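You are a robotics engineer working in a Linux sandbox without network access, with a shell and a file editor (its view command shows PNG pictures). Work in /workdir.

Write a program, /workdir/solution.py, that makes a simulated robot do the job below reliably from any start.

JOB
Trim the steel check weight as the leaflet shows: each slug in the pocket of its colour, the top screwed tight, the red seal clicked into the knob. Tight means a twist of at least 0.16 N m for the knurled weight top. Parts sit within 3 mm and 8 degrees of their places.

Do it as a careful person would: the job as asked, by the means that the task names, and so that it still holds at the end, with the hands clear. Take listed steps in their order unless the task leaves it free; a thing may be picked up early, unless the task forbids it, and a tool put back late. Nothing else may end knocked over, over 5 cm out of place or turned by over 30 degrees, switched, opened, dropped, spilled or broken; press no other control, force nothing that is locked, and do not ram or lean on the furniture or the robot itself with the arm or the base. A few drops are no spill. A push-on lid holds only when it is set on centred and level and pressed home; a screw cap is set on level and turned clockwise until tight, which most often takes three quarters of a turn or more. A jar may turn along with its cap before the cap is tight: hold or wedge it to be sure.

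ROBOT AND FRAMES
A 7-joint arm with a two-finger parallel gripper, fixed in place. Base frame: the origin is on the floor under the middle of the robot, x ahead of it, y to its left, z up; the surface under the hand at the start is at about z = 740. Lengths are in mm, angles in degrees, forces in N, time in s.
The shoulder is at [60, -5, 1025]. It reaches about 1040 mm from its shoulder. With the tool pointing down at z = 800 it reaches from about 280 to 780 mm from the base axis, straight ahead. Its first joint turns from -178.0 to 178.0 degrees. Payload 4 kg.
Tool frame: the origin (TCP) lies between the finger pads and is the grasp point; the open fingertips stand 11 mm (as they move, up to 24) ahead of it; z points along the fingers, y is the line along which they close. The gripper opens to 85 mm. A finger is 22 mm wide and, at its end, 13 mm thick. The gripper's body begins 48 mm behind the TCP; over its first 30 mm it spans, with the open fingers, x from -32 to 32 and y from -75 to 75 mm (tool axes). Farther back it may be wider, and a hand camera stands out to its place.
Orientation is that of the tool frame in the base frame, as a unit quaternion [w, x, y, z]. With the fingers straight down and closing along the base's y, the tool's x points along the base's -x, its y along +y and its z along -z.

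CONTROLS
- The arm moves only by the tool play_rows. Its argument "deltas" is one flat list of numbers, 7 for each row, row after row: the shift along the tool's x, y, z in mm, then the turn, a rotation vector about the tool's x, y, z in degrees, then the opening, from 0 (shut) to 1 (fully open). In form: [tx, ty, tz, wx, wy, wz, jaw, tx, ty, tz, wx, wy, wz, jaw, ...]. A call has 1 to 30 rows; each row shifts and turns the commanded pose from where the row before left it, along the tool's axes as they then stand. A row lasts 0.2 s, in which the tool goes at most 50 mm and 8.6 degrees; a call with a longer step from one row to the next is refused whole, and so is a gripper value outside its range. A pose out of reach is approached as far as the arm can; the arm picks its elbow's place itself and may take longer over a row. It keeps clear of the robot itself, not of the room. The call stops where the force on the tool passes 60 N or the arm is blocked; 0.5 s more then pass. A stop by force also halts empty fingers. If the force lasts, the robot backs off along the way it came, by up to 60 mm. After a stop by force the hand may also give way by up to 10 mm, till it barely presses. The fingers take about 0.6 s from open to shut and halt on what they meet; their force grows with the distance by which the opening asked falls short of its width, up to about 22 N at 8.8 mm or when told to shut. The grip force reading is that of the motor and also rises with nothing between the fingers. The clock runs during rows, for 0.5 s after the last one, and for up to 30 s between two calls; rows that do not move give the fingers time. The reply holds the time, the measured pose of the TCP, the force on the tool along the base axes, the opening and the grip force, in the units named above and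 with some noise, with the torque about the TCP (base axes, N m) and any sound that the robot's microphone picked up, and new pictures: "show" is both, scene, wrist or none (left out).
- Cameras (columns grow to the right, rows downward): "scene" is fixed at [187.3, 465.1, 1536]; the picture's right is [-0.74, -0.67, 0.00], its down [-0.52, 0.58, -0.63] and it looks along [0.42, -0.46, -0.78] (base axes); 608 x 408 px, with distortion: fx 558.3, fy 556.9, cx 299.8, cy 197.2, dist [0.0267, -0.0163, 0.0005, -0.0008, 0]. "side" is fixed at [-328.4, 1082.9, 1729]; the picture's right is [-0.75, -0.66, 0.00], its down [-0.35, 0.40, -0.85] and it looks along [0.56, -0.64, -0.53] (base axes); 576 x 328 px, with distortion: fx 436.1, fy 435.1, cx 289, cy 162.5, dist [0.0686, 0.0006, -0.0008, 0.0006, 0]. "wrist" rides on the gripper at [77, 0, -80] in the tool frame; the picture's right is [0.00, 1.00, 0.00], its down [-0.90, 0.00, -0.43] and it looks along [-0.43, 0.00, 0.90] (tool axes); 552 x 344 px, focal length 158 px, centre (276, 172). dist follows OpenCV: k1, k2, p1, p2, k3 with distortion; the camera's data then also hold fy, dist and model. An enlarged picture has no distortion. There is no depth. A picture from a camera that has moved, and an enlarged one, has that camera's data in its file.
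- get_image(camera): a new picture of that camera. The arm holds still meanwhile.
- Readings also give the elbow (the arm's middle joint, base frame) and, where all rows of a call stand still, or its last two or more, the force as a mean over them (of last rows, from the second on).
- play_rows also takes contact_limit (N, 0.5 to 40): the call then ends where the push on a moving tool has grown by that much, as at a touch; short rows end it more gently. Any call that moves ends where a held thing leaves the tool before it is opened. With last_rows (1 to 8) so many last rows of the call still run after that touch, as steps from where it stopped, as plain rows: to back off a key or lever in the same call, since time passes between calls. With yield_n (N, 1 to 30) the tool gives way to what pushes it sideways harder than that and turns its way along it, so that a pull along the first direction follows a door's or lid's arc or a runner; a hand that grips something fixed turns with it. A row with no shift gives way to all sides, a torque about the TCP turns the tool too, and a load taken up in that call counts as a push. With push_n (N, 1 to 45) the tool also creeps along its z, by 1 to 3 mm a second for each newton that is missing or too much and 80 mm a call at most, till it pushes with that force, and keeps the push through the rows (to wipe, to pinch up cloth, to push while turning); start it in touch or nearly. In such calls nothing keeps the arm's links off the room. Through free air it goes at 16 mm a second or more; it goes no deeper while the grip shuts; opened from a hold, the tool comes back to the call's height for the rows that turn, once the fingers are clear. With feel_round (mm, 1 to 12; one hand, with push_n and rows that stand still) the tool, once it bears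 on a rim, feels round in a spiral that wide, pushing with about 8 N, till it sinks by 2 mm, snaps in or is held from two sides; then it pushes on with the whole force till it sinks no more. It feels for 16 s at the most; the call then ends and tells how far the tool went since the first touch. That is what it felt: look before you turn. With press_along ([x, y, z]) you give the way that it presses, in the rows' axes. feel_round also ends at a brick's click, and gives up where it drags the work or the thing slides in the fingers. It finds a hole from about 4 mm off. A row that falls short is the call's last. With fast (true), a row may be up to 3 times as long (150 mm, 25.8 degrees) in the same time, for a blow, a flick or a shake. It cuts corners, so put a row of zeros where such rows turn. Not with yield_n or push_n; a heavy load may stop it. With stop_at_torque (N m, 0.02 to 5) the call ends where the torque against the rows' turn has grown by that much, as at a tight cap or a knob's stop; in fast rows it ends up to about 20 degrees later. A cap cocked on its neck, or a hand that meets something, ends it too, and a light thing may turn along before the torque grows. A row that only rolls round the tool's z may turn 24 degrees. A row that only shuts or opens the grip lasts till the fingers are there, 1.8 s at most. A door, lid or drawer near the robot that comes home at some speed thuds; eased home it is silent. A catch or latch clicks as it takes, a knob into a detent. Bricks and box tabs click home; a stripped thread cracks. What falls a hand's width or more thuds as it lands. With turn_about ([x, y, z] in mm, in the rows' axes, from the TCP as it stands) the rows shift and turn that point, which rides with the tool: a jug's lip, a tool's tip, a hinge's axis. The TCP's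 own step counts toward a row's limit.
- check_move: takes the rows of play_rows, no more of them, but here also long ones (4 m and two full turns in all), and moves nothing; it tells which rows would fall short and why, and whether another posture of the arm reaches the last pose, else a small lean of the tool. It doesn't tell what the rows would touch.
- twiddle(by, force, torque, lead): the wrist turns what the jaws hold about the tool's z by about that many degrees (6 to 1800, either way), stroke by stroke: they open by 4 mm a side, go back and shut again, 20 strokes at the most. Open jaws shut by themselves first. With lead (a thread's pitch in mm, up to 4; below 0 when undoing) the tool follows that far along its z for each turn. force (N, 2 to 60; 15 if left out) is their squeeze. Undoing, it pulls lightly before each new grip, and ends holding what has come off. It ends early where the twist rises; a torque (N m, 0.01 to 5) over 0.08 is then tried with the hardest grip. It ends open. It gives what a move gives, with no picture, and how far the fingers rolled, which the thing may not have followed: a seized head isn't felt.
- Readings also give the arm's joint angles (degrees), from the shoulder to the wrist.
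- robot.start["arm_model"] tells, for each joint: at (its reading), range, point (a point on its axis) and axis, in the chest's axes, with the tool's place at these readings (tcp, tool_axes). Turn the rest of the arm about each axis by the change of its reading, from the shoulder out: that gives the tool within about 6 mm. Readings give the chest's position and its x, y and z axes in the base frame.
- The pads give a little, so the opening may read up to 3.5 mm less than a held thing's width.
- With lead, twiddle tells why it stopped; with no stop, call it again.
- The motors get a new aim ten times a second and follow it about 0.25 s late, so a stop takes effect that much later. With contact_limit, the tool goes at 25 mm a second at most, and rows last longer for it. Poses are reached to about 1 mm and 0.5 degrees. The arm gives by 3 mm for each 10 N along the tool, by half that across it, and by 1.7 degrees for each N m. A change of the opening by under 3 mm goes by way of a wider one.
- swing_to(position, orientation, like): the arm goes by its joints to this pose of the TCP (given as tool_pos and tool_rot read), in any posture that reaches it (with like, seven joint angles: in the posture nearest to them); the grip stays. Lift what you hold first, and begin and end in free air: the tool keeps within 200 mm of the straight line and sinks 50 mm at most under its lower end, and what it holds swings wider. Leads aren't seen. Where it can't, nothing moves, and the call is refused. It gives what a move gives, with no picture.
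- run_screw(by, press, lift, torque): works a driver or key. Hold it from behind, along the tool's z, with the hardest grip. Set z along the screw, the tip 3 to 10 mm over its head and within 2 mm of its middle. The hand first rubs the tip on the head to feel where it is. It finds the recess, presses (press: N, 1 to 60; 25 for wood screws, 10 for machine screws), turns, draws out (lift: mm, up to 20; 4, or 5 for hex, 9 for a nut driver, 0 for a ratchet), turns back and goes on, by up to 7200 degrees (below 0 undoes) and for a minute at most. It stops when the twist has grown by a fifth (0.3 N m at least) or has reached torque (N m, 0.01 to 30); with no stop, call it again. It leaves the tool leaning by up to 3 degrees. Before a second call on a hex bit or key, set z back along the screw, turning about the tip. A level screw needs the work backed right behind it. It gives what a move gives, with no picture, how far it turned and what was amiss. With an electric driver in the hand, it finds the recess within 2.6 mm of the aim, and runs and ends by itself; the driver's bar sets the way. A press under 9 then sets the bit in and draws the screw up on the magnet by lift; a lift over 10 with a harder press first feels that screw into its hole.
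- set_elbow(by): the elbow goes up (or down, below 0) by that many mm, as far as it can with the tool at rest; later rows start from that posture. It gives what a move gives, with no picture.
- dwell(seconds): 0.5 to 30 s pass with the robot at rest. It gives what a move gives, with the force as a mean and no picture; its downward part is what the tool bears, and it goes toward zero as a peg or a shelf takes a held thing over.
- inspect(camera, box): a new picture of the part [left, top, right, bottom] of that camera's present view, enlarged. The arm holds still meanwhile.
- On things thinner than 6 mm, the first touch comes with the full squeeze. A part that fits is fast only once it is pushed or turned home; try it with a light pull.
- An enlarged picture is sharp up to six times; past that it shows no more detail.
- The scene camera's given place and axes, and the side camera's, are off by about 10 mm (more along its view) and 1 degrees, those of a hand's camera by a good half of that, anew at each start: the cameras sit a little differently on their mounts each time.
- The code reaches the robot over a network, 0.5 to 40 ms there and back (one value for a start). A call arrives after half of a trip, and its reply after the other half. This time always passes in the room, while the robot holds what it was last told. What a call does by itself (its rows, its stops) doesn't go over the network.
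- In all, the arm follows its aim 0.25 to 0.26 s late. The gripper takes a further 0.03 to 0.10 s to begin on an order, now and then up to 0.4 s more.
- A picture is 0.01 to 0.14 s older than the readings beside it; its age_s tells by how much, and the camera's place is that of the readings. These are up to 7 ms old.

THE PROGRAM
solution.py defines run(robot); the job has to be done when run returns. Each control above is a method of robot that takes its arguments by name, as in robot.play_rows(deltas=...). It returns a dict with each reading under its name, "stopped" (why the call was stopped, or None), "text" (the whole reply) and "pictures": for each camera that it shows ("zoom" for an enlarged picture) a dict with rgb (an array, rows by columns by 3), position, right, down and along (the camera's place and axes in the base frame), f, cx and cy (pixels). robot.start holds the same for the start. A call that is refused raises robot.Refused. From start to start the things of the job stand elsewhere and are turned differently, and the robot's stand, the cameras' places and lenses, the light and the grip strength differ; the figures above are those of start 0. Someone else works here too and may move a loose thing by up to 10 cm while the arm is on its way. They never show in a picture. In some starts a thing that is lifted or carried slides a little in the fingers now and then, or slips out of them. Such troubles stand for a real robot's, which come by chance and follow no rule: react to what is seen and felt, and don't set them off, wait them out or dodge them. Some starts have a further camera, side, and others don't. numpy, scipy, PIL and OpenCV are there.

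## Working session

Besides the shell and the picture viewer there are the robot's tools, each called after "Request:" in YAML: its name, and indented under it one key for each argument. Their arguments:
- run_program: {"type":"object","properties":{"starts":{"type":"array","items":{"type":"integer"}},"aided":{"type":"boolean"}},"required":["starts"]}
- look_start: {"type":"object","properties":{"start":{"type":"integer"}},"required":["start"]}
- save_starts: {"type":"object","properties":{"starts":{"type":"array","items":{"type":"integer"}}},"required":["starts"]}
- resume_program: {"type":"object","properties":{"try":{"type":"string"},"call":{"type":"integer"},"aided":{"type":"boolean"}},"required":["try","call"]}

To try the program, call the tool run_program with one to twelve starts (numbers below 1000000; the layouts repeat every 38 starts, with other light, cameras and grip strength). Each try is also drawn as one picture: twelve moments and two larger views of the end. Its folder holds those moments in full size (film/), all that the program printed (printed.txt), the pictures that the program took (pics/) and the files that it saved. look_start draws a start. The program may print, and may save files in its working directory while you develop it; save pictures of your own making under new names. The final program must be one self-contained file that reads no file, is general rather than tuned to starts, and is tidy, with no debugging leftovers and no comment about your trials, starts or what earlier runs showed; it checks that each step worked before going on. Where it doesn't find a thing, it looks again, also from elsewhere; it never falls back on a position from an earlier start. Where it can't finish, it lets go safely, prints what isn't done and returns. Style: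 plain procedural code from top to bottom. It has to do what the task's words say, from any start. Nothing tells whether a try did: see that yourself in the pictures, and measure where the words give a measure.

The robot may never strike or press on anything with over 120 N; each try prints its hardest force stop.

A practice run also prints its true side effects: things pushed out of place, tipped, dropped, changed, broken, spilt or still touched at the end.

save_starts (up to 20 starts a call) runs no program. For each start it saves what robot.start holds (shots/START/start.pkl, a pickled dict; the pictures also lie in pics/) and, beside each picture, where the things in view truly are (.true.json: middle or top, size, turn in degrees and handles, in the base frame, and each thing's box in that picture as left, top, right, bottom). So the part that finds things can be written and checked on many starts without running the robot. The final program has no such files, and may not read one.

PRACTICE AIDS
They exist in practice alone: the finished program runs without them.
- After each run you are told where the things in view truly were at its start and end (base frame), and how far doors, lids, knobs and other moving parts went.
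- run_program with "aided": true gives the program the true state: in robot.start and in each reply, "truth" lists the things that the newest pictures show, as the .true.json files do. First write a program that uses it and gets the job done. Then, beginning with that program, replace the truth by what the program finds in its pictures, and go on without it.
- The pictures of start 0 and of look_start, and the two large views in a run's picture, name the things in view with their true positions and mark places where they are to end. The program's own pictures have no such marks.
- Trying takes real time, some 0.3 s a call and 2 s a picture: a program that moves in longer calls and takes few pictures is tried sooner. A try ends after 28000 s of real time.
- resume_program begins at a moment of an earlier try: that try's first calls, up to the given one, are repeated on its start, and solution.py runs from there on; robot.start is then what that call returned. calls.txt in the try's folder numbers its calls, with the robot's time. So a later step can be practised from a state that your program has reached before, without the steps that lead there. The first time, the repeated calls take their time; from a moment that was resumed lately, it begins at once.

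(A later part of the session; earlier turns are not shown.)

```bash
cd /workdir && cat src/f_room.py
```

```text
# ---------------------------------------------------------------- keeping clear of things

def hand_boxes(opening, held=None):
    """The hand as boxes (lowest corner, highest corner) in the tool's axes, each mirrored in y; fingers first."""
    half, inner, tip = opening / 2, max(opening / 2 - 12, 0), tip_reach(opening)
    boxes = [[(-11, half, tip - 38), (11, half + 13, tip)], [(-15, half, -45), (15, half + 30, tip - 35)],
             [(-15, inner, -100), (15, 75, -28)], [(-20, inner, -80), (20, 50, -20)], [(-36, 0, -130), (36, 45, -48)],
             [(-55, 0, -120), (-30, 20, -75)], [(30, 0, -115), (98, 16, -72)], [(30, 0, -175), (80, 46, -115)],
             [(-48, 0, -360), (48, 48, -130)]]
    if held:
        points = np.concatenate(outlines(held, 1.0))
        boxes.append([points.min(0) * [1, 0, 1], points.max(0)])
    return np.array(boxes, float)


def finger_corners():
    """The corners of the boxes of both fingers where they stand now."""
    return [arm["at"] + (np.array(list(product(*box.T))) * [1, side, 1]) @ arm["axes"].T
            for box in hand_boxes(arm["width"])[:2] for side in (1, -1)]


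def lowest(pose, boxes):
    """The height of the lowest corner of each box."""
    return pose[2] + (boxes * frame(pose)[2]).min(1).sum(1)


def gap(pose, boxes, points):
    """The distance from the boxes to the nearest of these points, up to 25 mm."""
    local = (points - pose[:3]) @ frame(pose)
    local[:, 1] = abs(local[:, 1])
    near = local[((local > boxes[:, 0].min(0) - 25) & (local < boxes[:, 1].max(0) + 25)).all(1)][:, None]
    outside = np.maximum(np.maximum(boxes[:, 0] - near, near - boxes[:, 1]), 0)
    return float(np.sqrt((outside ** 2).sum(-1).min(initial=625.0)))


@lru_cache(maxsize=None)
def own_surface(name):
    """Points all over a part, in its own axes."""
    points = []
    for start, end, radius in SHAPES[name]:
        pitch = 2.0 if radius < 20 else 3.0
        circles = [(along, radius) for along in np.arange(start, end, 2 * pitch)]
        for along, across in circles + list(product((start, end), np.arange(radius, 0, -pitch))):
            points.append(level(np.linspace(0, 360, int(2 * np.pi * across / pitch) + 2)) * across + UP * along)
    return np.concatenate(points)


def surface(part):
    return part["foot"] + own_surface(part["name"]) @ basis(part)


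def obstacles(without=None):
    """Points on the known parts and on the leaflets."""
    clouds = [surface(part) for name, part in bench["parts"].items() if name != without]
    for corners in bench["leaflets"]:
        for low, high in ((0, 1), (2, 1)):
            clouds.append(np.linspace(*np.linspace(corners[low::3], corners[high::3], 26).swapaxes(0, 1), 36).reshape(-1, 3))
    return np.concatenate(clouds)


def find_leaflets(picture):
    """The corners of the tent-shaped leaflets behind the body, found by their long front edges."""
    body = bench["parts"]["body"]["foot"]
    depths, sides = np.arange(90, 520, 4.0), np.arange(-900, 901, 4.0)
    runs = {}
    for heading in outward(body) + np.arange(-75, 76, 1.5):
        grid = body + depths[:, None, None] * level(heading) + sides[:, None] * level(heading + 90)
        bare, paper = (sample(picture, picture[name], grid) > 0 for name in ("table", "steel"))
        edge = bare[:-20] & paper[2:-18] & paper[10:-10] & paper[20:]
        runs[heading] = cv2.blur(edge.astype(np.float32), (int(LEAFLET_WIDTH / 4), 1))
    heading = max(runs, key=lambda heading: runs[heading][:, abs(sides) < 250].max())
    leaflets = []
    for stretch in (abs(sides) < 250, sides > 400, sides < -400):
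        nearby = [other for other in runs if abs(other - heading) < 12]
        facing = max(nearby, key=lambda other: runs[other][:, stretch].max())
        run = runs[facing] * stretch
        depth, side = np.unravel_index(run.argmax(), run.shape)
        if run.max() > 0.35:
            front = body + (depths[depth] + 2) * level(facing) + sides[side] * level(facing + 90)
            leaflets.append(np.array([front + end * LEAFLET_WIDTH * level(facing + 90) + back * LEAFLET_DEPTH * level(facing)
                                      + rise * LEAFLET_HEIGHT * UP
                                      for end in (-0.505, 0.505) for back, rise in ((0, 0), (0.5, 1), (1, 0))]))
    return leaflets


def chart(picture):
    """Note where the table is bare and where it holds something unknown."""
    things = [outlines(part, 6.0) for part in bench["parts"].values()]
    known = shown(picture, things + [[corners] for corners in finger_corners() + bench["leaflets"]])
    table = sample(picture, cv2.GaussianBlur(picture["table"], (0, 0), 1.5) + 2, bench["cells"]) - 2
    hidden = sample(picture, known, bench["cells"]) > 0.5
    bench["bare"] |= (table > -0.4) & ~hidden
    bench["littered"] = (bench["littered"] | (table > -1.5) & ~hidden) & ~bench["bare"]
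    for part in bench["parts"].values():
        bench["littered"] &= np.linalg.norm((bench["cells"] - middle_of(part))[..., :2], axis=-1) > 9


def litter_cost(poses, boxes):
    """How near the hand comes to unknown things on the table, which are taken to be low."""
    cells = bench["cells"][bench["littered"] & (np.linalg.norm(bench["cells"] - poses[0][:3], axis=-1) < 170)]
    low, high = (min(gap(pose, boxes, cells + height * UP) for pose in poses) for height in (RACK_HEIGHT - 1, 32))
    return (40 + abs(poses[0][4]) / 2) * (low < 1.5) + 3 * max(6 - low, 0) + max(6 - high, 0)


def within_reach(pose):
    """The pose itself, or the nearest one on the line to the shoulder that the arm can reach."""
    for pull in (0, 15, 30, 50, -30, 80, -60, 120, 170, -110, 230, 300):
        nearer = shifted(pose, -pull * level(outward(pose)))
        if joints_for(nearer) is not None:
            return nearer
    return pose


def route(goal):
    """The lowest way up, across and down to a pose that keeps clear of everything known, or None."""
    start, points = arm["pose"], obstacles()
    boxes = hand_boxes(arm["held"]["width"] if arm["held"] else max(arm["opening"], arm["width"]), arm["held"])
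    headroom = bench["table"] + (40 if arm["held"] else 62)

    def clear(poses, margin, floor):
        return all(joints_for(pose) is not None and lowest(pose, boxes).min() > floor
                   and gap(pose, boxes, points) >= margin for pose in poses)

    for height, upright_too in product(min(start[2], goal[2]) + np.array([0, 15, 30, 50, 75, 100, 130, 170, 220, 280, 340]),
                                       (False, True)):
        above = [np.array([*end[:2], max(end[2], height), *end[3:]]) for end in (start, goal)]
        corners = [within_reach(pose) if pose[2] > end[2] else pose for pose, end in zip(above, (start, goal))]
        if upright_too:
            middle = (corners[0] + corners[1]) / 2
            corners.insert(1, within_reach(hand_pose(np.array([*middle[:2], max(middle[2], height)]), middle[3], 8)))
        across = [pose for ends in zip(corners, corners[1:]) for pose in between(*ends, 12, 6)]
        legs = [(start, corners[0]), (goal, corners[-1])]
        if clear([corners[0], *across], 14, headroom) and all(
                clear(between(end, corner, 10, 6), min(gap(end, boxes, points) - 1, 5), 0) for end, corner in legs):
            return corners
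    return None


def travel(goal):
    """Go to a pose by a clear way."""
    corners = route(goal)
    if corners is None:
        raise Trouble("no clear way for the hand was found")
    ends = [arm["pose"], *corners, goal]
    poses = []
    for start, end in zip(ends, ends[1:]):
        if abs(end - start).max() > 0.01:
            poses += [*between(start, end, 22 if arm["held"] else 32, 8), end]
    stopped = play(poses) or move(goal)
    if stopped:
        raise Trouble(stopped)


def raise_hand():
    """Take the hand straight up, well above the work."""
    move(within_reach(shifted(arm["pose"], max(TABLE_GUESS + 320 - arm["pose"][2], 0) * UP)))


# ---------------------------------------------------------------- looking for the parts

def still_loose():
    return [name for name in LOOSE if name not in bench["fitted"] and name != (arm["held"] or {}).get("name")]


def survey(back, aside):
    """Look over the table from high above, this far behind the body and to the left of it."""
    body = bench["parts"]["body"]["foot"]
    ahead = outward(body)
    point = body - back * level(ahead) + aside * level(ahead + 90) + 310 * UP
    travel(within_reach(hand_pose(point, ahead, 20)))
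    picture = panorama()
    if "cells" not in bench:
        bench["green"] = np.percentile(sample(picture, tints(picture["rgb"])["green"], plane_grid(body, 200, 4)), 70)
        bench["leaflets"] = find_leaflets(with_clues(picture))
        bench["cells"] = plane_grid(body, WORK_RADIUS + 60, 4)
        bench["bare"], bench["littered"] = np.zeros((2, *bench["cells"].shape[:2]), bool)
    picture = with_clues(picture)
    found = recognise(picture, still_loose(), body + 14 * UP, WORK_RADIUS)
    for name, part in found.items():
        known = bench["parts"].get(name)
        if (known is None or part["likeness"] > known["likeness"]
                or part["likeness"] > 0.7 and apart(part, known) < 120):
            bench["parts"][name] = part
    chart(picture)


def search(name):
    """Look from one place after another till a part shows clearly; else take the best of what showed."""
    for back, aside in ((110, 0), (110, 210), (110, -210), (250, 0), (20, 330), (20, -330), (0, 0)):
        try:
            survey(back, aside)
        except Trouble as trouble:
            print("One view of the table was left out:", trouble)
        if bench["parts"].get(name, {}).get("likeness", 0) > 0.6:
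            break
    if name not in bench["parts"]:
        bench["mistaken"].clear()
        raise Trouble(f"the {label(name)} was not found")
    return bench["parts"][name]


def examine(part):
    """Look closely at the place of a part; return whether it is still about there."""
    name, middle = part["name"], middle_of(part)
    picture = with_clues(close_up(middle, 72 if name == "top" else 48), part)
    kin = [other for other in still_loose() if (other == "top") == (name == "top")]
    found = recognise(picture, kin, middle, 70)
    bench["parts"].pop(name)
    bench["parts"].update({other: seen for other, seen in found.items() if other == name or seen["likeness"] > 0.7})
    if name in found:
        chart(picture)
    else:
        bench["mistaken"].append(part)
    return name in found


def in_sight(part, pose):
    """Whether no other known part hides the foot of this one from the camera at a pose."""
    sight = np.linspace(part["foot"], camera_at(pose[:3], frame(pose))["eye"], 50)
    return not within(sight, [other for name, other in bench["parts"].items() if name != part["name"]], 3)


def new_viewpoint(part):
    """A pose that shows a part from another side, if it is not plain how it rests and there is one; else None."""
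    if len(part["eyes"]) >= 3 or part["likeness"] > (0.99 if tilt_of(part) else 0.83):
        return None
    middle, options = middle_of(part), []
    for turn, lean, distance in product(range(-120, 121, 40), (-20, 0, 20), (80, 130)):
        pose = backed(hand_pose(middle, outward(middle) + turn, lean), distance)
        way = unit(camera_at(pose[:3], frame(pose))["eye"] - middle)
        novelty = min(np.degrees(np.arccos(min(way @ unit(eye - middle), 1))) for eye in part["eyes"])
        if novelty > 20 and joints_for(pose) is not None and in_sight(part, pose):
            options.append((min(novelty, 45) - abs(turn) / 20 - distance / 10, pose))
    options.sort(key=lambda option: -option[0])
    return next((pose for _, pose in options if route(pose) is not None), None)
```

```bash
cd /workdir && cat src/g_job.py
```

```text
# ---------------------------------------------------------------- picking up and setting down

def righting_lean(axis):
    """The lean at which a part stands upright that has this axis in the tool's axes; 180 if there is none."""
    return 180.0 if abs(axis[1]) > 0.5 else np.degrees(np.arctan2(axis[0], -axis[2]))


def mouth_of(name):
    """The middle of the opening that a part goes into, or onto."""
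    if name in SLUG_RADIUS:
        return bench["pockets"][name]
    return bench["parts"]["body"]["foot"] + UP * (BODY_HEIGHT if name == "top" else KNOB_HEIGHT)


def least_lean(name):
    """How far the hand has to lean to bring a part over its seat."""
    point = mouth_of(name) + UP * (length_of(name) + 45)
    return next((lean for lean in range(0, 30, 5) if joints_for(hand_pose(point, outward(point), lean))), 30)


def grips(part):
    """Ways to take hold of a part, as (effort, pose, width, opening)."""
    name, axis, tilt = part["name"], part["axis"], tilt_of(part)
    start, end, radius = SHAPES[name][0 if name == "top" and tilt else -1]
    depth, wanted = GRIP_DEPTH[name] / 2, least_lean(name)
    if tilt % 180:
        ways = product(heading_of(axis) + np.arange(0, 360, 90 if tilt == 90 else 180), (0, -15, 15, -30, 30),
                       range(-40, 61, 10))
        along = end - 7
    else:
        ways = product(range(0, 360, 15), (0,), (-30, -20, -10, 0, 5, 10, 15, 20, 30, 40, 50, 60))
        along = start + depth if tilt else end - depth
    for heading, skew, lean in ways:
        square = frame([0, 0, 0, heading, lean])
        endwise = abs(square[:, 1] @ axis) > 0.5
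        if endwise and skew:
            continue
        width = length_of(name) if endwise else 2 * radius
        hold = middle_of(part) if endwise else part["foot"] + along * axis
        righting = righting_lean(square.T @ axis)
        regrips = (not -42 < righting < 62) + (not -132 < righting < 152)  # by way of lying, of being moved
        effort = (0.25 * min(abs(righting - wanted), 60) + 12 * regrips + 6 * (wanted > 0 and righting < wanted - 1)
                  + 0.3 * abs(skew))
        pose = hand_pose(hold, heading + skew, lean)
        effort += abs(pose[3] - outward(pose)) / 50
        axes = frame(pose)
        pose = backed(pose, tip_reach(width) - depth)
        pose[2] += max(part["floor"] + 2.5 - lowest(pose, hand_boxes(width)[:1])[0], 0)
        for aside, spare in product((0, -5, 5, -9, 9), (JAW_PLAY, 5)):
            yield (effort + 0.7 * abs(aside) + 2 * (JAW_PLAY - spare), shifted(pose, aside * axes[:, 0]),
                   width, min(width + spare + 0.35 * abs(skew), FULL_OPENING))


def choose_grip(part, limit=np.inf, inertia=0.0):
    """The easiest grip that is within reach, has room and costs under a limit, as (cost, pose, width, opening).

    Inertia is the added cost of a grip that the hand does not stand ready for.
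    """
    points, own = obstacles(without=part["name"]), surface(part)
    points = points[np.linalg.norm(points - part["foot"], axis=1) < 450]
    either_way = part["name"] in SLUG_RADIUS and tilt_of(part) == 90
    options = [(effort + inertia * min(abs(backed(pose, STANDOFF) - arm["pose"]).max() / 8, 1), pose, *sizes)
               for effort, pose, *sizes in (*grips(part), *(grips(end_for_end(part)) if either_way else ()))]
    best = None
    for effort, pose, width, opening in sorted(options, key=lambda option: option[0]):
        if effort > limit:
            break
        poses = [pose, backed(pose, 15), backed(pose, STANDOFF), shifted(pose, 15 * UP), shifted(pose, 35 * UP)]
        boxes = hand_boxes(opening)
        if lowest(pose, boxes[1:]).min() < bench["table"] + 10 or any(joints_for(other) is None for other in poses):
            continue
        if any(gap(pose, boxes, cloud) < 1.5 for cloud in (own, points)):
            continue
        room = min(gap(other, boxes, points) for other in poses)
        tried = sum((abs(pose - other) < [15, 15, 15, 20, 15]).all() for other in bench["failed grips"])
        cost = (effort + max(12 - room, 0) ** 2 / 5 + litter_cost(poses[:2], boxes)
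                + 30 * (not in_sight(part, poses[2])) + 40 * tried)
        if room >= 1.5 and cost < limit:
            limit, best = cost, (cost, pose, width, opening)
    return best


def stand_ready(name):
    """Bring the open fingers before a part and see that it stays put; return it and the grip's pose and width."""
    looks = 0
    for _ in range(16):
        part = bench["parts"].get(name) or search(name)
        viewpoint = new_viewpoint(part)
        if viewpoint is not None:
            travel(viewpoint)
            examine(part)
            looks = 0
            continue
        grip = choose_grip(part, inertia=4.0 * looks)
        if grip is None:
            del bench["parts"][name]
            raise Trouble(f"the fingers have no room or reach for the {label(name)}")
        _, pose, width, opening = grip
        ready = backed(pose, STANDOFF)
        if looks >= 2 and abs(ready - arm["pose"]).max() < 3 and opening <= arm["opening"]:
            return part, pose, width
        arm["opening"] = opening
        try:
            if abs(ready - arm["pose"]).max() > 5:
                travel(ready)
            else:
                settle(ready, 1.0)
        except Trouble:
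            bench["failed grips"].append(pose)
            raise
        looks = looks + 1 if examine(part) else 0
    raise Trouble(f"the {label(name)} did not show steadily at one place")


def pick_up(name):
    """Grip a part, check its width and lift it."""
    part, pose, width = stand_ready(name)
    opening = arm["opening"]
    settle(backed(pose, GRIP_DEPTH[name] + 12), 0.8)
    stopped_short = feel_to(pose, 4) and np.linalg.norm(arm["at"] - pose[:3]) > 3
    overlap = surface(part)[:, 2].max() - lowest(arm["pose"], hand_boxes(opening)[:1])[0]
    blocked = stopped_short and overlap < 3
    if not blocked:
        set_jaws(0)
    del bench["parts"][name]
    bench["sightings"] = [other for other in bench["sightings"] if apart(other, part) > 25]
    bench["failed grips"].append(pose)
    told_by_size = name in SLUG_RADIUS and tilt_of(part) and not stopped_short
    if blocked or abs(arm["width"] - width) > (1.3 if told_by_size else 3):
        report = "the fingers met something" if blocked else f"the fingers shut to {arm['width']:.0f} mm"
        let_go(max(opening, arm["width"] + 4 * (not blocked)))
        raise Trouble(f"{report} at the {label(name)}")
    if name in SLUG_RADIUS and part["axis"] @ arm["axes"][:, 2] > 0:
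        part = end_for_end(part)
    foot, axis = arm["axes"].T @ (part["foot"] - arm["at"]), arm["axes"].T @ part["axis"]
    axis = unit(axis * ([0, 1, 0] if abs(axis[1]) > 0.7 else [1, 0, 1]))
    foot[1] = -axis[1] * length_of(name) / 2
    arm["held"] = {"name": name, "foot": foot, "axis": axis, "width": arm["width"], "source": (pose, part)}
    arm["heard"] = ""
    move(shifted(arm["pose"], 35 * UP))
    bench["mistaken"].clear()
    bench["failed grips"].clear()


def in_hand():
    """The held part in the base frame."""
    held = arm["held"]
    return {"name": held["name"], "foot": arm["at"] + arm["axes"] @ held["foot"], "axis": arm["axes"] @ held["axis"]}


def holding_at(foot, heading, lean):
    """The hand pose that puts the held part's foot at a point."""
    pose = hand_pose(foot, heading, lean)
    return shifted(pose, -frame(pose) @ arm["held"]["foot"])


def let_go(opening):
    """Open the fingers this far and draw them back."""
    arm["held"] = None
    set_jaws(opening)
    move(within_reach(backed(arm["pose"], STANDOFF)), step=12)


def free_spots():
    """Places on the table with room all round, the handiest first."""
    cells = bench["cells"]
    room = 4 * cv2.distanceTransform(bench["bare"].astype(np.uint8), cv2.DIST_L2, 5)
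    for name, part in bench["parts"].items():
        room = np.minimum(room, np.linalg.norm((cells - middle_of(part))[..., :2], axis=-1) - SHAPES[name][0][2] - 10)
    merit = (np.minimum(room, 75) - 0.15 * abs(np.linalg.norm(cells[..., :2], axis=-1) - 610)
             - 0.08 * np.linalg.norm(cells - arm["at"], axis=-1))
    merit[room < SHAPES[arm["held"]["name"]][0][2] + 20] = -np.inf
    spots = []
    while len(spots) < 10 and np.isfinite(merit.max()):
        spots.append(cells[np.unravel_index(merit.argmax(), merit.shape)])
        merit[np.linalg.norm(cells - spots[-1], axis=-1) < 55] = -np.inf
    return spots


def set_down():
    """Put the held part on a free spot, so that the next grip is as easy as can be; else put it back."""
    held, points = arm["held"], obstacles()
    name, righting = held["name"], righting_lean(held["axis"])
    boxes = hand_boxes(held["width"] + JAW_PLAY)
    leans = [0.0] if righting == 180 else [wrap(righting - tilt) for tilt in (0, 90, -90, 180)]
    options = []
    for (rank, spot), lean in product(enumerate(free_spots()), [lean for lean in leans if -52 < lean < 63]):
        fitting = []
        for turn in range(-150, 151, 30):
            axis = frame(hand_pose(spot, outward(spot) + turn, lean)) @ held["axis"]
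            part = resting(name, spot, bench["table"], 90 - 90 * round(axis[2]), heading_of(axis))
            pose = holding_at(part["foot"], outward(spot) + turn, lean)
            poses = [pose, shifted(pose, 40 * UP), backed(pose, STANDOFF)]
            if lowest(pose, boxes[1:]).min() > bench["table"] + 10 and all(
                    joints_for(other) is not None and gap(other, boxes, points) > 10 for other in poses):
                fitting.append((litter_cost(poses[:1], boxes) + abs(turn) / 60 + rank, pose, part))
        options += fitting if fitting and tilt_of(fitting[0][2]) == 90 else sorted(fitting, key=lambda o: o[0])[:1]
    best = None
    for cost, pose, part in sorted(options, key=lambda option: option[0]):
        limit = best[0] - cost if best else np.inf
        grip = choose_grip(part, limit) if limit > 0.1 * tilt_of(part) else None
        if grip:
            best = cost + grip[0], pose, part
    pose, part = best[1:] if best else held["source"]
    travel(shifted(pose, 40 * UP))
    feel_to(shifted(pose, -6 * UP), 4)
    bench["parts"][name] = part
    let_go(held["width"] + JAW_PLAY)


# ---------------------------------------------------------------- fitting the parts

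def choose_approach():
    """The heading and lean with which the held part goes deepest into its seat, and that depth, or None."""
    held, points = arm["held"], obstacles()
    name, lean, mouth = held["name"], righting_lean(held["axis"]), mouth_of(held["name"])
    if not -33 < lean < (52 if name == "top" else 33):
        return None
    boxes = hand_boxes(held["width"] + 6)
    options = []
    for turn in range(-150, 151, 10):
        pose = holding_at(mouth, outward(mouth) + turn, lean)
        way = [staging(pose), shifted(pose, 20 * UP), pose]
        if any(joints_for(other) is None or gap(other, boxes, points) < 4 for other in way):
            continue
        depth = 0.0
        while depth < SEAT_DEPTH[name] and gap(shifted(pose, -(depth + 0.5) * UP), boxes, points) > 1.0:
            depth += 0.5
        if depth >= (SEAT_DEPTH[name] if name == "top" else 3.5):
            options.append((min(depth, 10) - abs(turn) / 40, pose[3], lean, depth))
    return max(options)[1:] if options else None


def staging(pose):
    """From the pose at a seat's mouth, the one short of it where the camera sees both seat and part."""
    return shifted(pose, 28 * UP - 70 * level(pose[3]))


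def check_hold():
    """See whether the held part has slid or tipped in the fingers, and correct its pose there."""
    held, part = arm["held"], in_hand()
    name, hinge = held["name"], arm["axes"][:, 1]
    head = part["foot"] + part["axis"] * length_of(name)
    if name == "top":
        picture = close_up(head, 24)
        hole = find_knob_hole(picture, head, 9)
        if hole is None:
            raise Trouble("the top does not hang straight in the fingers")
        ray = hole - picture["eye"]
        seen = dict(part, foot=part["foot"] + UP * ray[2] * ((head - hole)[:2] @ ray[:2]) / (ray[:2] @ ray[:2]))
    else:
        picture = with_clues(close_up(middle_of(part), 30), part)
        pivot = head - part["axis"] * GRIP_DEPTH[name] / 2

        def slid(values):
            turn = turned(hinge * 2 * values[1:].sum())
            return dict(part, foot=pivot + turn @ (part["foot"] - pivot) - UP * values[0], axis=turn @ part["axis"])

        seen = best_fit(picture, slid, [1.5] if name == "seal" else [1.5, 1.5], 0.05)
        evidence, area = agreement(picture, seen)
        if evidence < 0.35 * area:
            raise Trouble(f"the {label(name)} does not show in the fingers as it was gripped")
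        if evidence < agreement(picture, part)[0] + 0.04 * area:
            return
    held.update(foot=arm["axes"].T @ (seen["foot"] - arm["at"]), axis=arm["axes"].T @ seen["axis"])


def see_mouth(name):
    """Measure where the seat of a part is now."""
    mouth = mouth_of(name)
    if name == "top":
        return mouth
    picture = close_up(mouth, 26)
    seen = find_knob_hole(picture, mouth, 6) if name == "seal" else fit_ring(picture, name, mouth)
    if seen is None:
        raise Trouble(f"the seat of the {label(name)} does not show where it was")
    return seen


def insert():
    """Set the held part into its seat and let it go; return False if the grip does not allow that."""
    name = arm["held"]["name"]
    enough = 4.0 if name == "top" else 3.0
    for _ in range(4):
        approach = choose_approach()
        if approach is None:
            return False
        travel(staging(holding_at(mouth_of(name), *approach[:2])))
        check_hold()
        mouth, approach = see_mouth(name), choose_approach()
        if approach is None:
            return False
        heading, lean, depth = approach
        pose = holding_at(mouth, heading, lean)
        if abs(heading - arm["pose"][3]) > 1:
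            travel(staging(pose))
        move(shifted(pose, 20 * UP))
        settle(shifted(pose, 5 * UP), 0.6)
        feel_to(shifted(pose, -(depth + (3 if name == "top" else 0)) * UP), 10)
        if mouth[2] - in_hand()["foot"][2] < enough:
            play([arm["pose"]] * 2, push_n=8, feel_round=4, press_along=[float(value) for value in -arm["aim"][2]])
        if mouth[2] - in_hand()["foot"][2] > enough:
            let_go(arm["held"]["width"] + (12 if name == "top" else 6))
            return True
        move(shifted(pose, 20 * UP), step=10)
        move(staging(pose))
    raise Trouble(f"the {label(name)} would not go into its seat")


def press(point, force):
    """Press down near a point with the shut fingertips; return the height of what they met."""
    poses = [backed(hand_pose(point, outward(point), lean), tip_reach(0)) for lean in (0, 3, 6, 10)]
    pose = next((pose for pose in poses if joints_for(shifted(pose, 12 * UP)) is not None), poses[-1])
    arm["opening"] = 0.0
    travel(within_reach(shifted(pose, 30 * UP)))
    settle(shifted(pose, 10 * UP), 1.0)
    feel_to(shifted(pose, -(6 + 0.4 * force) * UP), force)
    height = arm["at"][2] - (pose[2] - point[2])
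    move(within_reach(shifted(pose, 35 * UP)), step=12)
    return height


def seated(name, proud=0.0):
    """A part in its seat, this much higher than when it is home."""
    return upright(name, mouth_of(name) + (proud - (TOP_HOME_DEPTH if name == "top" else SEAT_DEPTH[name])) * UP)


def proud_by(name):
    """Look at the seat of a part; return how much higher than home it stands there, or None if it is not there."""
    home = seated(name)
    head = home["foot"] + length_of(name) * UP
    travel(within_reach(hand_pose(head - 15 * level(outward(head)) + 65 * UP, outward(head), 0)))
    picture = with_clues(close_up(head, 32))
    if name == "top":
        hole = find_knob_hole(picture, head, 12)
        slugs = [outlines(dict(seated(slug), hidden=SEAT_DEPTH[slug])) for slug in SLUG_RADIUS]
        paint = np.max([tints(picture["rgb"])[slug] for slug in SLUG_RADIUS], 0)
        if hole is None or np.mean(paint[shown(picture, slugs) > 0.5] > 0.25) > 0.2:
            return None
        ray = hole - picture["eye"]
        proud = ray[2] * ((head - hole)[:2] @ ray[:2]) / (ray[:2] @ ray[:2])
        return proud if abs(np.cross(unit(ray * [1, 1, 0]), head - hole)[2]) < 4 and proud < 11 else None
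    evidence, area, proud = max((*agreement(picture, dict(seated(name, proud), hidden=SEAT_DEPTH[name] - proud)), proud)
                                for proud in np.arange(-2, SEAT_DEPTH[name] + 0.1, 0.5))
    return proud if evidence > 0.5 * area else None


def seat_slug(name, proud):
    """Make sure that a slug is down at the bottom of its pocket."""
    for _ in range(3):
        if proud is not None and proud > 2:
            press(seated(name, proud)["foot"] + length_of(name) * UP, 6)
            proud = proud_by(name)
    if proud is None or proud > 2:
        raise Trouble(f"the {label(name)} does not go down in its pocket")


def tighten():
    """Turn on in small steps till the twist rises sharply; return the highest clockwise twist measured."""
    twists = [0.0]
    while len(twists) <= 24 and twists[-1] < FIRM_TWIST:
        play([arm["pose"] - [0, 0, 0, 1, 0]])
        twists.append(np.mean([note(arm["robot"].dwell(seconds=0.5))["moment"][2] for _ in range(3)]))
    return max(twists)


def screw_top(proud):
    """Turn the top clockwise by its knob, stroke by stroke, till the measured twist shows it tight."""
    width, turns = 2 * SHAPES["top"][-1][2], 0.0
    for stroke in range(8):
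        knob = mouth_of("seal") + max(min(proud, 5) - turns * THREAD_PITCH, 0) * UP
        pose = hand_pose(knob + (tip_reach(width) - GRIP_DEPTH["top"]) * UP, outward(knob) + 150, 0)
        arm["opening"] = width + 14
        if stroke == 0:
            travel(within_reach(shifted(pose, 40 * UP)))
            settle(within_reach(shifted(pose, 17 * UP)), 1.0)
            if feel_to(pose, 4):
                raise Trouble("the fingers met something beside the knob")
        else:
            move(pose, turn=20)
        settle(pose, 0.5)
        set_jaws(0)
        if abs(arm["width"] - width) > 3:
            raise Trouble(f"the fingers shut to {arm['width']:.0f} mm at the knob")
        end = np.array([*arm["pose"][:3], pose[3] - 285, 0])
        stopped = play(between(arm["pose"], end, 25, 10), push_n=4, stop_at_torque=SAFE_TWIST)
        turns += (pose[3] - arm["pose"][3]) / 360
        twist = tighten() if stopped else 0.0
        if twist > SAFE_TWIST:
            let_go(width + 14)
            return twist, turns
        set_jaws(width + 14)
    raise Trouble("the top turns on without getting tight")


def seat_top(proud):
    """Screw the top on and check by touch that it has gone all the way down."""
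    twist, turns = screw_top(proud)
    knob = mouth_of("seal")
    height = press(knob, 4)
    if abs(height - knob[2]) > 2.5:
        raise Trouble(f"after {turns:.1f} turns the top is tight {height - knob[2]:.1f} mm off its place")
    print(f"The top was screwed on by {turns:.1f} turns, to {twist:.2f} N m.")


def seat_seal():
    """Press the seal into the knob till it clicks."""
    head = seated("seal")["foot"] + length_of("seal") * UP
    for force in (18, 26, 36):
        press(head, force)
        if "snap" in arm["heard"] or "click" in arm["heard"]:
            return
    raise Trouble("no click of the seal was heard")


def bring(name):
    """Set a part into its seat, putting it down for a new grip where that is needed."""
    for _ in range(6):
        pick_up(name)
        if insert():
            return
        set_down()
    raise Trouble(f"no suitable grip on the {label(name)} was found")


def make_safe():
    """Put down what the hand holds, open it and draw it back."""
    if arm["held"]:
        try:
            set_down()
        except Trouble as trouble:
            print("While putting it down:", trouble)
    if arm["held"]:
        drop = lowest(arm["pose"], hand_boxes(arm["width"], arm["held"])).min() - bench["table"]
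        feel_to(shifted(arm["pose"], -(drop + 5) * UP), 4)
        let_go(arm["width"] + JAW_PLAY)
    if arm["opening"] == 0:
        set_jaws(arm["width"] + JAW_PLAY)


def fit(name):
    """Bring a part to its seat and fasten it there; after a mishap, look first whether it is there already."""
    for attempt in range(20):
        try:
            proud = proud_by(name) if attempt else None
            if proud is None:
                bring(name)
                proud = proud_by(name)
            if proud is None:
                raise Trouble(f"the {label(name)} does not show in its seat")
            bench["parts"][name] = seated(name, proud)
            if name == "top":
                seat_top(proud)
            elif name == "seal":
                seat_seal()
            else:
                seat_slug(name, proud)
            bench["parts"][name] = seated(name)
            bench["fitted"].append(name)
            return
        except Trouble as trouble:
            print(f"Trying the {label(name)} again:", trouble)
            make_safe()
    raise Trouble(f"the {label(name)} could not be fitted")


def run(robot):
    arm.clear()
    bench.clear()
    arm.update(robot=robot, opening=FULL_OPENING, held=None, heard="")
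    bench.update(parts={}, fitted=["body"], leaflets=[], sightings=[], mistaken=[])
    bench["failed grips"] = []
    note(robot.start)
    learn_arm(robot.start)
    learn_camera(robot.start)
    try:
        find_body()
        for name in LOOSE:
            fit(name)
        travel(within_reach(hand_pose(mouth_of("seal") + 130 * UP, outward(mouth_of("seal")), 10)))
        print("Done: the slugs are in their pockets, the top is tight and the seal has clicked in.")
    except Trouble as trouble:
        print("Stopped:", trouble)
        print("Not done:", ", ".join(label(name) for name in LOOSE if name not in bench["fitted"]))
```

```bash
cd /workdir && cat src/c_pics.py src/d_body.py
```

```text
# ---------------------------------------------------------------- pictures

def placed(picture, mount=None):
    """Where the hand camera really stood for a picture, and its axes as columns."""
    mount = arm["mount"] if mount is None else mount
    given = np.column_stack([picture["right"], picture["down"], picture["along"]])
    return picture["position"] + given @ mount[:3], given @ turned(mount[3:])


def calibrated(picture):
    eye, axes = placed(picture)
    return dict(picture, eye=eye, axes=axes)


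def project(picture, points):
    local = (np.asarray(points, float) - picture["eye"]) @ picture["axes"]
    return local[..., :2] / np.maximum(local[..., 2:], 1e-3) * picture["f"] + [picture["cx"], picture["cy"]]


def on_plane(picture, pixel, height):
    """The point at this height that shows at a pixel."""
    ray = picture["axes"] @ [pixel[0] - picture["cx"], pixel[1] - picture["cy"], picture["f"]]
    return picture["eye"] + ray * (height - picture["eye"][2]) / ray[2]


def sample(picture, layer, points):
    """The values of a layer of the picture where a 2-D array of points shows; 0 outside it."""
    pixels = np.clip(project(picture, points), -9999, 9999).astype(np.float32)
    return cv2.remap(np.asarray(layer, np.float32), pixels[..., 0], pixels[..., 1], cv2.INTER_LINEAR)


def plane_grid(middle, half, pitch):
    steps = np.arange(-half, half + pitch / 2, pitch)
    x, y = np.meshgrid(steps, steps)
    return np.stack([x, y, 0 * x], -1) + middle


def learn_camera(start):
    """Keep the hand camera's lens and its given place on the tool."""
    picture = start["pictures"]["wrist"]
    given = np.column_stack([picture["right"], picture["down"], picture["along"]])
    arm["lens"] = {key: picture[key] for key in ("f", "cx", "cy")}
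    arm["size"] = np.array(picture["rgb"].shape[1::-1])
    arm["camera"] = arm["axes"].T @ (picture["position"] - arm["at"]), arm["axes"].T @ given
    arm.update(mount=np.zeros(6), balance=np.ones(3))


def camera_at(position, axes):
    """The hand camera's view, without a picture, with the tool at this place."""
    offset, given = arm["camera"]
    right, down, along = (axes @ given).T
    return calibrated(dict(arm["lens"], position=position + axes @ offset, right=right, down=down, along=along))


def enlarge(box):
    return calibrated(arm["robot"].inspect(camera="wrist", box=[int(edge) for edge in box])["pictures"]["zoom"])


def close_up(point, radius):
    """An enlarged picture of what lies within this radius of a point."""
    view = camera_at(arm["at"], arm["axes"])
    depth = max((point - view["eye"]) @ view["axes"][:, 2], 40.0)
    half = np.minimum(max(radius * view["f"] / depth, 22) * arm["size"] / arm["size"][1], arm["size"] / 2)
    middle = np.clip(project(view, point), half, arm["size"] - half)
    return enlarge([*(middle - half), *(middle + half)])


def panorama():
    """The view ahead of the fingers, put together from enlarged tiles."""
    zoom = 3
    width, height = arm["size"]
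    rgb = np.zeros((int(0.7 * zoom * height), zoom * width, 3), np.uint8)
    lens = {key: zoom * value for key, value in arm["lens"].items()}
    for top in (0.0, 0.33 * height):
        for left in (0.0, 0.32 * width, 0.64 * width):
            tile = enlarge([left, top, left + 0.36 * width, top + 0.36 * height])
            scale = lens["f"] / tile["f"]
            warp = np.array([[scale, 0, lens["cx"] - scale * tile["cx"]], [0, scale, lens["cy"] - scale * tile["cy"]]])
            cv2.warpAffine(tile["rgb"], warp, rgb.shape[1::-1], dst=rgb, borderMode=cv2.BORDER_TRANSPARENT)
    return dict(tile, rgb=rgb, **lens)


def tints(rgb):
    """How strongly each pixel shows each of the four colours, whatever its brightness."""
    red, green, blue = np.moveaxis((rgb * arm["balance"]).astype(np.float32), -1, 0)
    scale = np.maximum(np.maximum(red, green), blue) + 15
    return {"red": (red - np.maximum(green, blue)) / scale, "green": (green - np.maximum(red, blue)) / scale,
            "blue": (blue - np.maximum(red, green)) / scale, "yellow": (np.minimum(red, green) - blue) / scale,
            "orange": (red - green) / scale, "light": scale}


# ---------------------------------------------------------------- the body and the camera's mount

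def spot_pockets(picture, middle, half):
    """The four coloured rings within half of a point, roughly, or None."""
    grid = plane_grid(middle, half, 1.0)
    colours = tints(sample(picture, picture["rgb"], grid))
    steps = np.arange(-20, 21)
    circle = (abs(np.hypot(*np.meshgrid(steps, steps)) - POCKET_CIRCLE) < 1.5).astype(np.uint8)
    ringness, pattern = {}, 1.0
    for name, radius in SLUG_RADIUS.items():
        contrasts = []
        for way in level(np.arange(12) * 30.0):
            on, outside, inside = (cv2.warpAffine(colours[name], np.column_stack([np.eye(2), -way[:2] * (radius + out)]),
                                                  grid.shape[:2]) for out in (RING_OFFSET, 4.7, -1.8))
            contrasts.append(on - np.maximum(outside, inside))
        ringness[name] = np.sort(contrasts, axis=0)[2:8].mean(0)
        pattern = pattern * np.maximum(cv2.dilate(ringness[name], circle), 1e-4)
    best = np.unravel_index(pattern.argmax(), pattern.shape)
    if pattern[best] ** 0.25 < 0.025:
        return None
    near = abs(np.linalg.norm(grid - grid[best], axis=-1) - POCKET_CIRCLE) < 2.5
    pockets = {name: grid[near][ringness[name][near].argmax()] for name in SLUG_RADIUS}
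    centre = np.mean(list(pockets.values()), axis=0)
    if any(abs(np.linalg.norm(pocket - centre) - POCKET_CIRCLE) > 3 for pocket in pockets.values()):
        return None
    return pockets


def fit_ring(picture, name, middle):
    """The exact middle of a pocket's coloured ring near a point, or None."""
    colour = tints(picture["rgb"])[name]
    ways = level(np.arange(72) * 5.0)
    for span in (3.0, 1.5):
        radii = SLUG_RADIUS[name] + RING_OFFSET + np.arange(-span, span + 0.01, 0.05)
        profiles = sample(picture, colour, middle + ways[:, None] * radii[:, None])
        peak = profiles.max(1)
        floor = np.maximum(profiles[:, 0], profiles[:, -1])
        seen = peak - floor > 0.1
        if seen.sum() < 36:
            return None
        weight = np.maximum(profiles - (peak + floor)[:, None] / 2, 0)[seen]
        found = middle + ways[seen] * ((weight * radii).sum(1) / weight.sum(1))[:, None]
        fit = least_squares(lambda c: np.hypot(*(found[:, :2] - c[:2]).T) - c[2], [*middle[:2], radii.mean()],
                            loss="cauchy", f_scale=0.1)
        middle = np.array([*fit.x[:2], middle[2]])
    return middle if abs(fit.x[2] - radii.mean()) < 0.8 and np.median(abs(fit.fun)) < 0.15 else None


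def find_knob_hole(picture, guess, half):
    """The middle of the hole in the knob, within half of a point and at its height, or None."""
    shade = np.log(cv2.GaussianBlur(picture["rgb"], (0, 0), 0.7).mean(-1) + 10).astype(np.float32)
    grid = plane_grid(guess, half, 0.15)
    edge = 0.0
    for way, (radius, drop) in product(CIRCLE, KNOB_HOLE_EDGES):
        outside, inside = (sample(picture, shade, grid + way * (radius + out) - drop * UP) for out in (0.25, -0.25))
        edge = edge + np.tanh(abs(outside - inside) / 0.3) / (2 * len(CIRCLE))
    return grid[edge > 0.96 * edge.max()].mean(0) if edge.max() > 0.33 else None


def calibrate(pockets):
    """See the rings from several sides; solve for their places and for the camera's mount and colour cast."""
    centre = np.mean(list(pockets.values()), axis=0)
    ahead = outward(centre)
    sightings, steel = [], []
    for turn, lean, distance, back, aside in ((0, 15, 170, 30, 110), (0, 15, 170, 30, -110), (-55, 25, 80, 20, 0),
                                              (-110, 0, 65, 20, 0), (0, 5, 50, 80, 0), (110, 0, 65, 20, 0),
                                              (55, 25, 80, 20, 0), (0, 0, 50, 20, 0)):
        pose = backed(hand_pose(centre - back * level(ahead) + aside * level(ahead + 90), ahead + turn, lean), distance)
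        if joints_for(pose) is None:
            continue
        travel(pose)
        picture = close_up(centre, 50)
        rough = spot_pockets(picture, centre, 55)
        for index, name in enumerate(rough or ()):
            ring = fit_ring(picture, name, rough[name])
            if ring is not None:
                sightings.append((picture, index, project(picture, ring)))
        if rough:
            steel += list(sample(picture, picture["rgb"], plane_grid(np.mean(list(rough.values()), 0), 4, 1)).reshape(-1, 3))
    if len(sightings) < 18:
        raise Trouble("the pockets could not be seen from enough sides")

    def misses(unknown):
        result = []
        for picture, index, pixel in sightings:
            eye, axes = placed(picture, unknown[:6])
            seen = on_plane(dict(picture, eye=eye, axes=axes), pixel, unknown[8])
            result += list((seen - unknown[6:9] - POCKET_CIRCLE * level(unknown[9 + index]))[:2])
        return np.concatenate([result, 0.01 * unknown[:3], 0.1 * unknown[3:6]])

    guess = [*arm["mount"], *centre, *[heading_of(pocket - centre) for pocket in pockets.values()]]
    fit = least_squares(misses, guess, loss="soft_l1", f_scale=0.3)
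    if np.median(abs(fit.fun)) > 0.4:
        raise Trouble("the views of the pockets do not agree")
    arm["mount"] = fit.x[:6]
    steel = np.array([colour for colour in steel if 20 < colour.min() and colour.max() < 240])
    if len(steel):
        arm["balance"] = np.median(steel.mean(1, keepdims=True) / steel, axis=0)
    return {name: fit.x[6:9] + POCKET_CIRCLE * level(angle) for name, angle in zip(pockets, fit.x[9:])}


def keep_body(pockets):
    """Note where the body stands, with all that has been fitted to it."""
    foot = np.mean(list(pockets.values()), axis=0) - BODY_HEIGHT * UP
    bench.update(pockets=pockets, table=foot[2])
    bench["parts"]["body"] = upright("body", foot)


def find_body():
    """Look round for the body, beginning where the scene camera points, and measure it."""
    scene = arm["robot"].start["pictures"]["scene"]
    ahead = heading_of(scene["position"] + scene["along"] * (TABLE_GUESS - scene["position"][2]) / scene["along"][2])
    for turn, radius in ((0, 520), (0, 440), (25, 560), (-25, 560), (60, 520), (-60, 520)):
        pose = hand_pose(radius * level(ahead + turn) + (TABLE_GUESS + 340) * UP, ahead + turn, 15)
        if joints_for(pose) is None:
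            continue
        try:
            swing(pose)
            picture = panorama()
            pockets = spot_pockets(picture, np.array([*picture["eye"][:2], TABLE_GUESS + BODY_HEIGHT]), 400)
            if pockets:
                keep_body(pockets)
                keep_body(calibrate(pockets))
                return
        except Trouble as trouble:
            print("Looking for the body again:", trouble)
            raise_hand()
    raise Trouble("the weight's body was not found")
```

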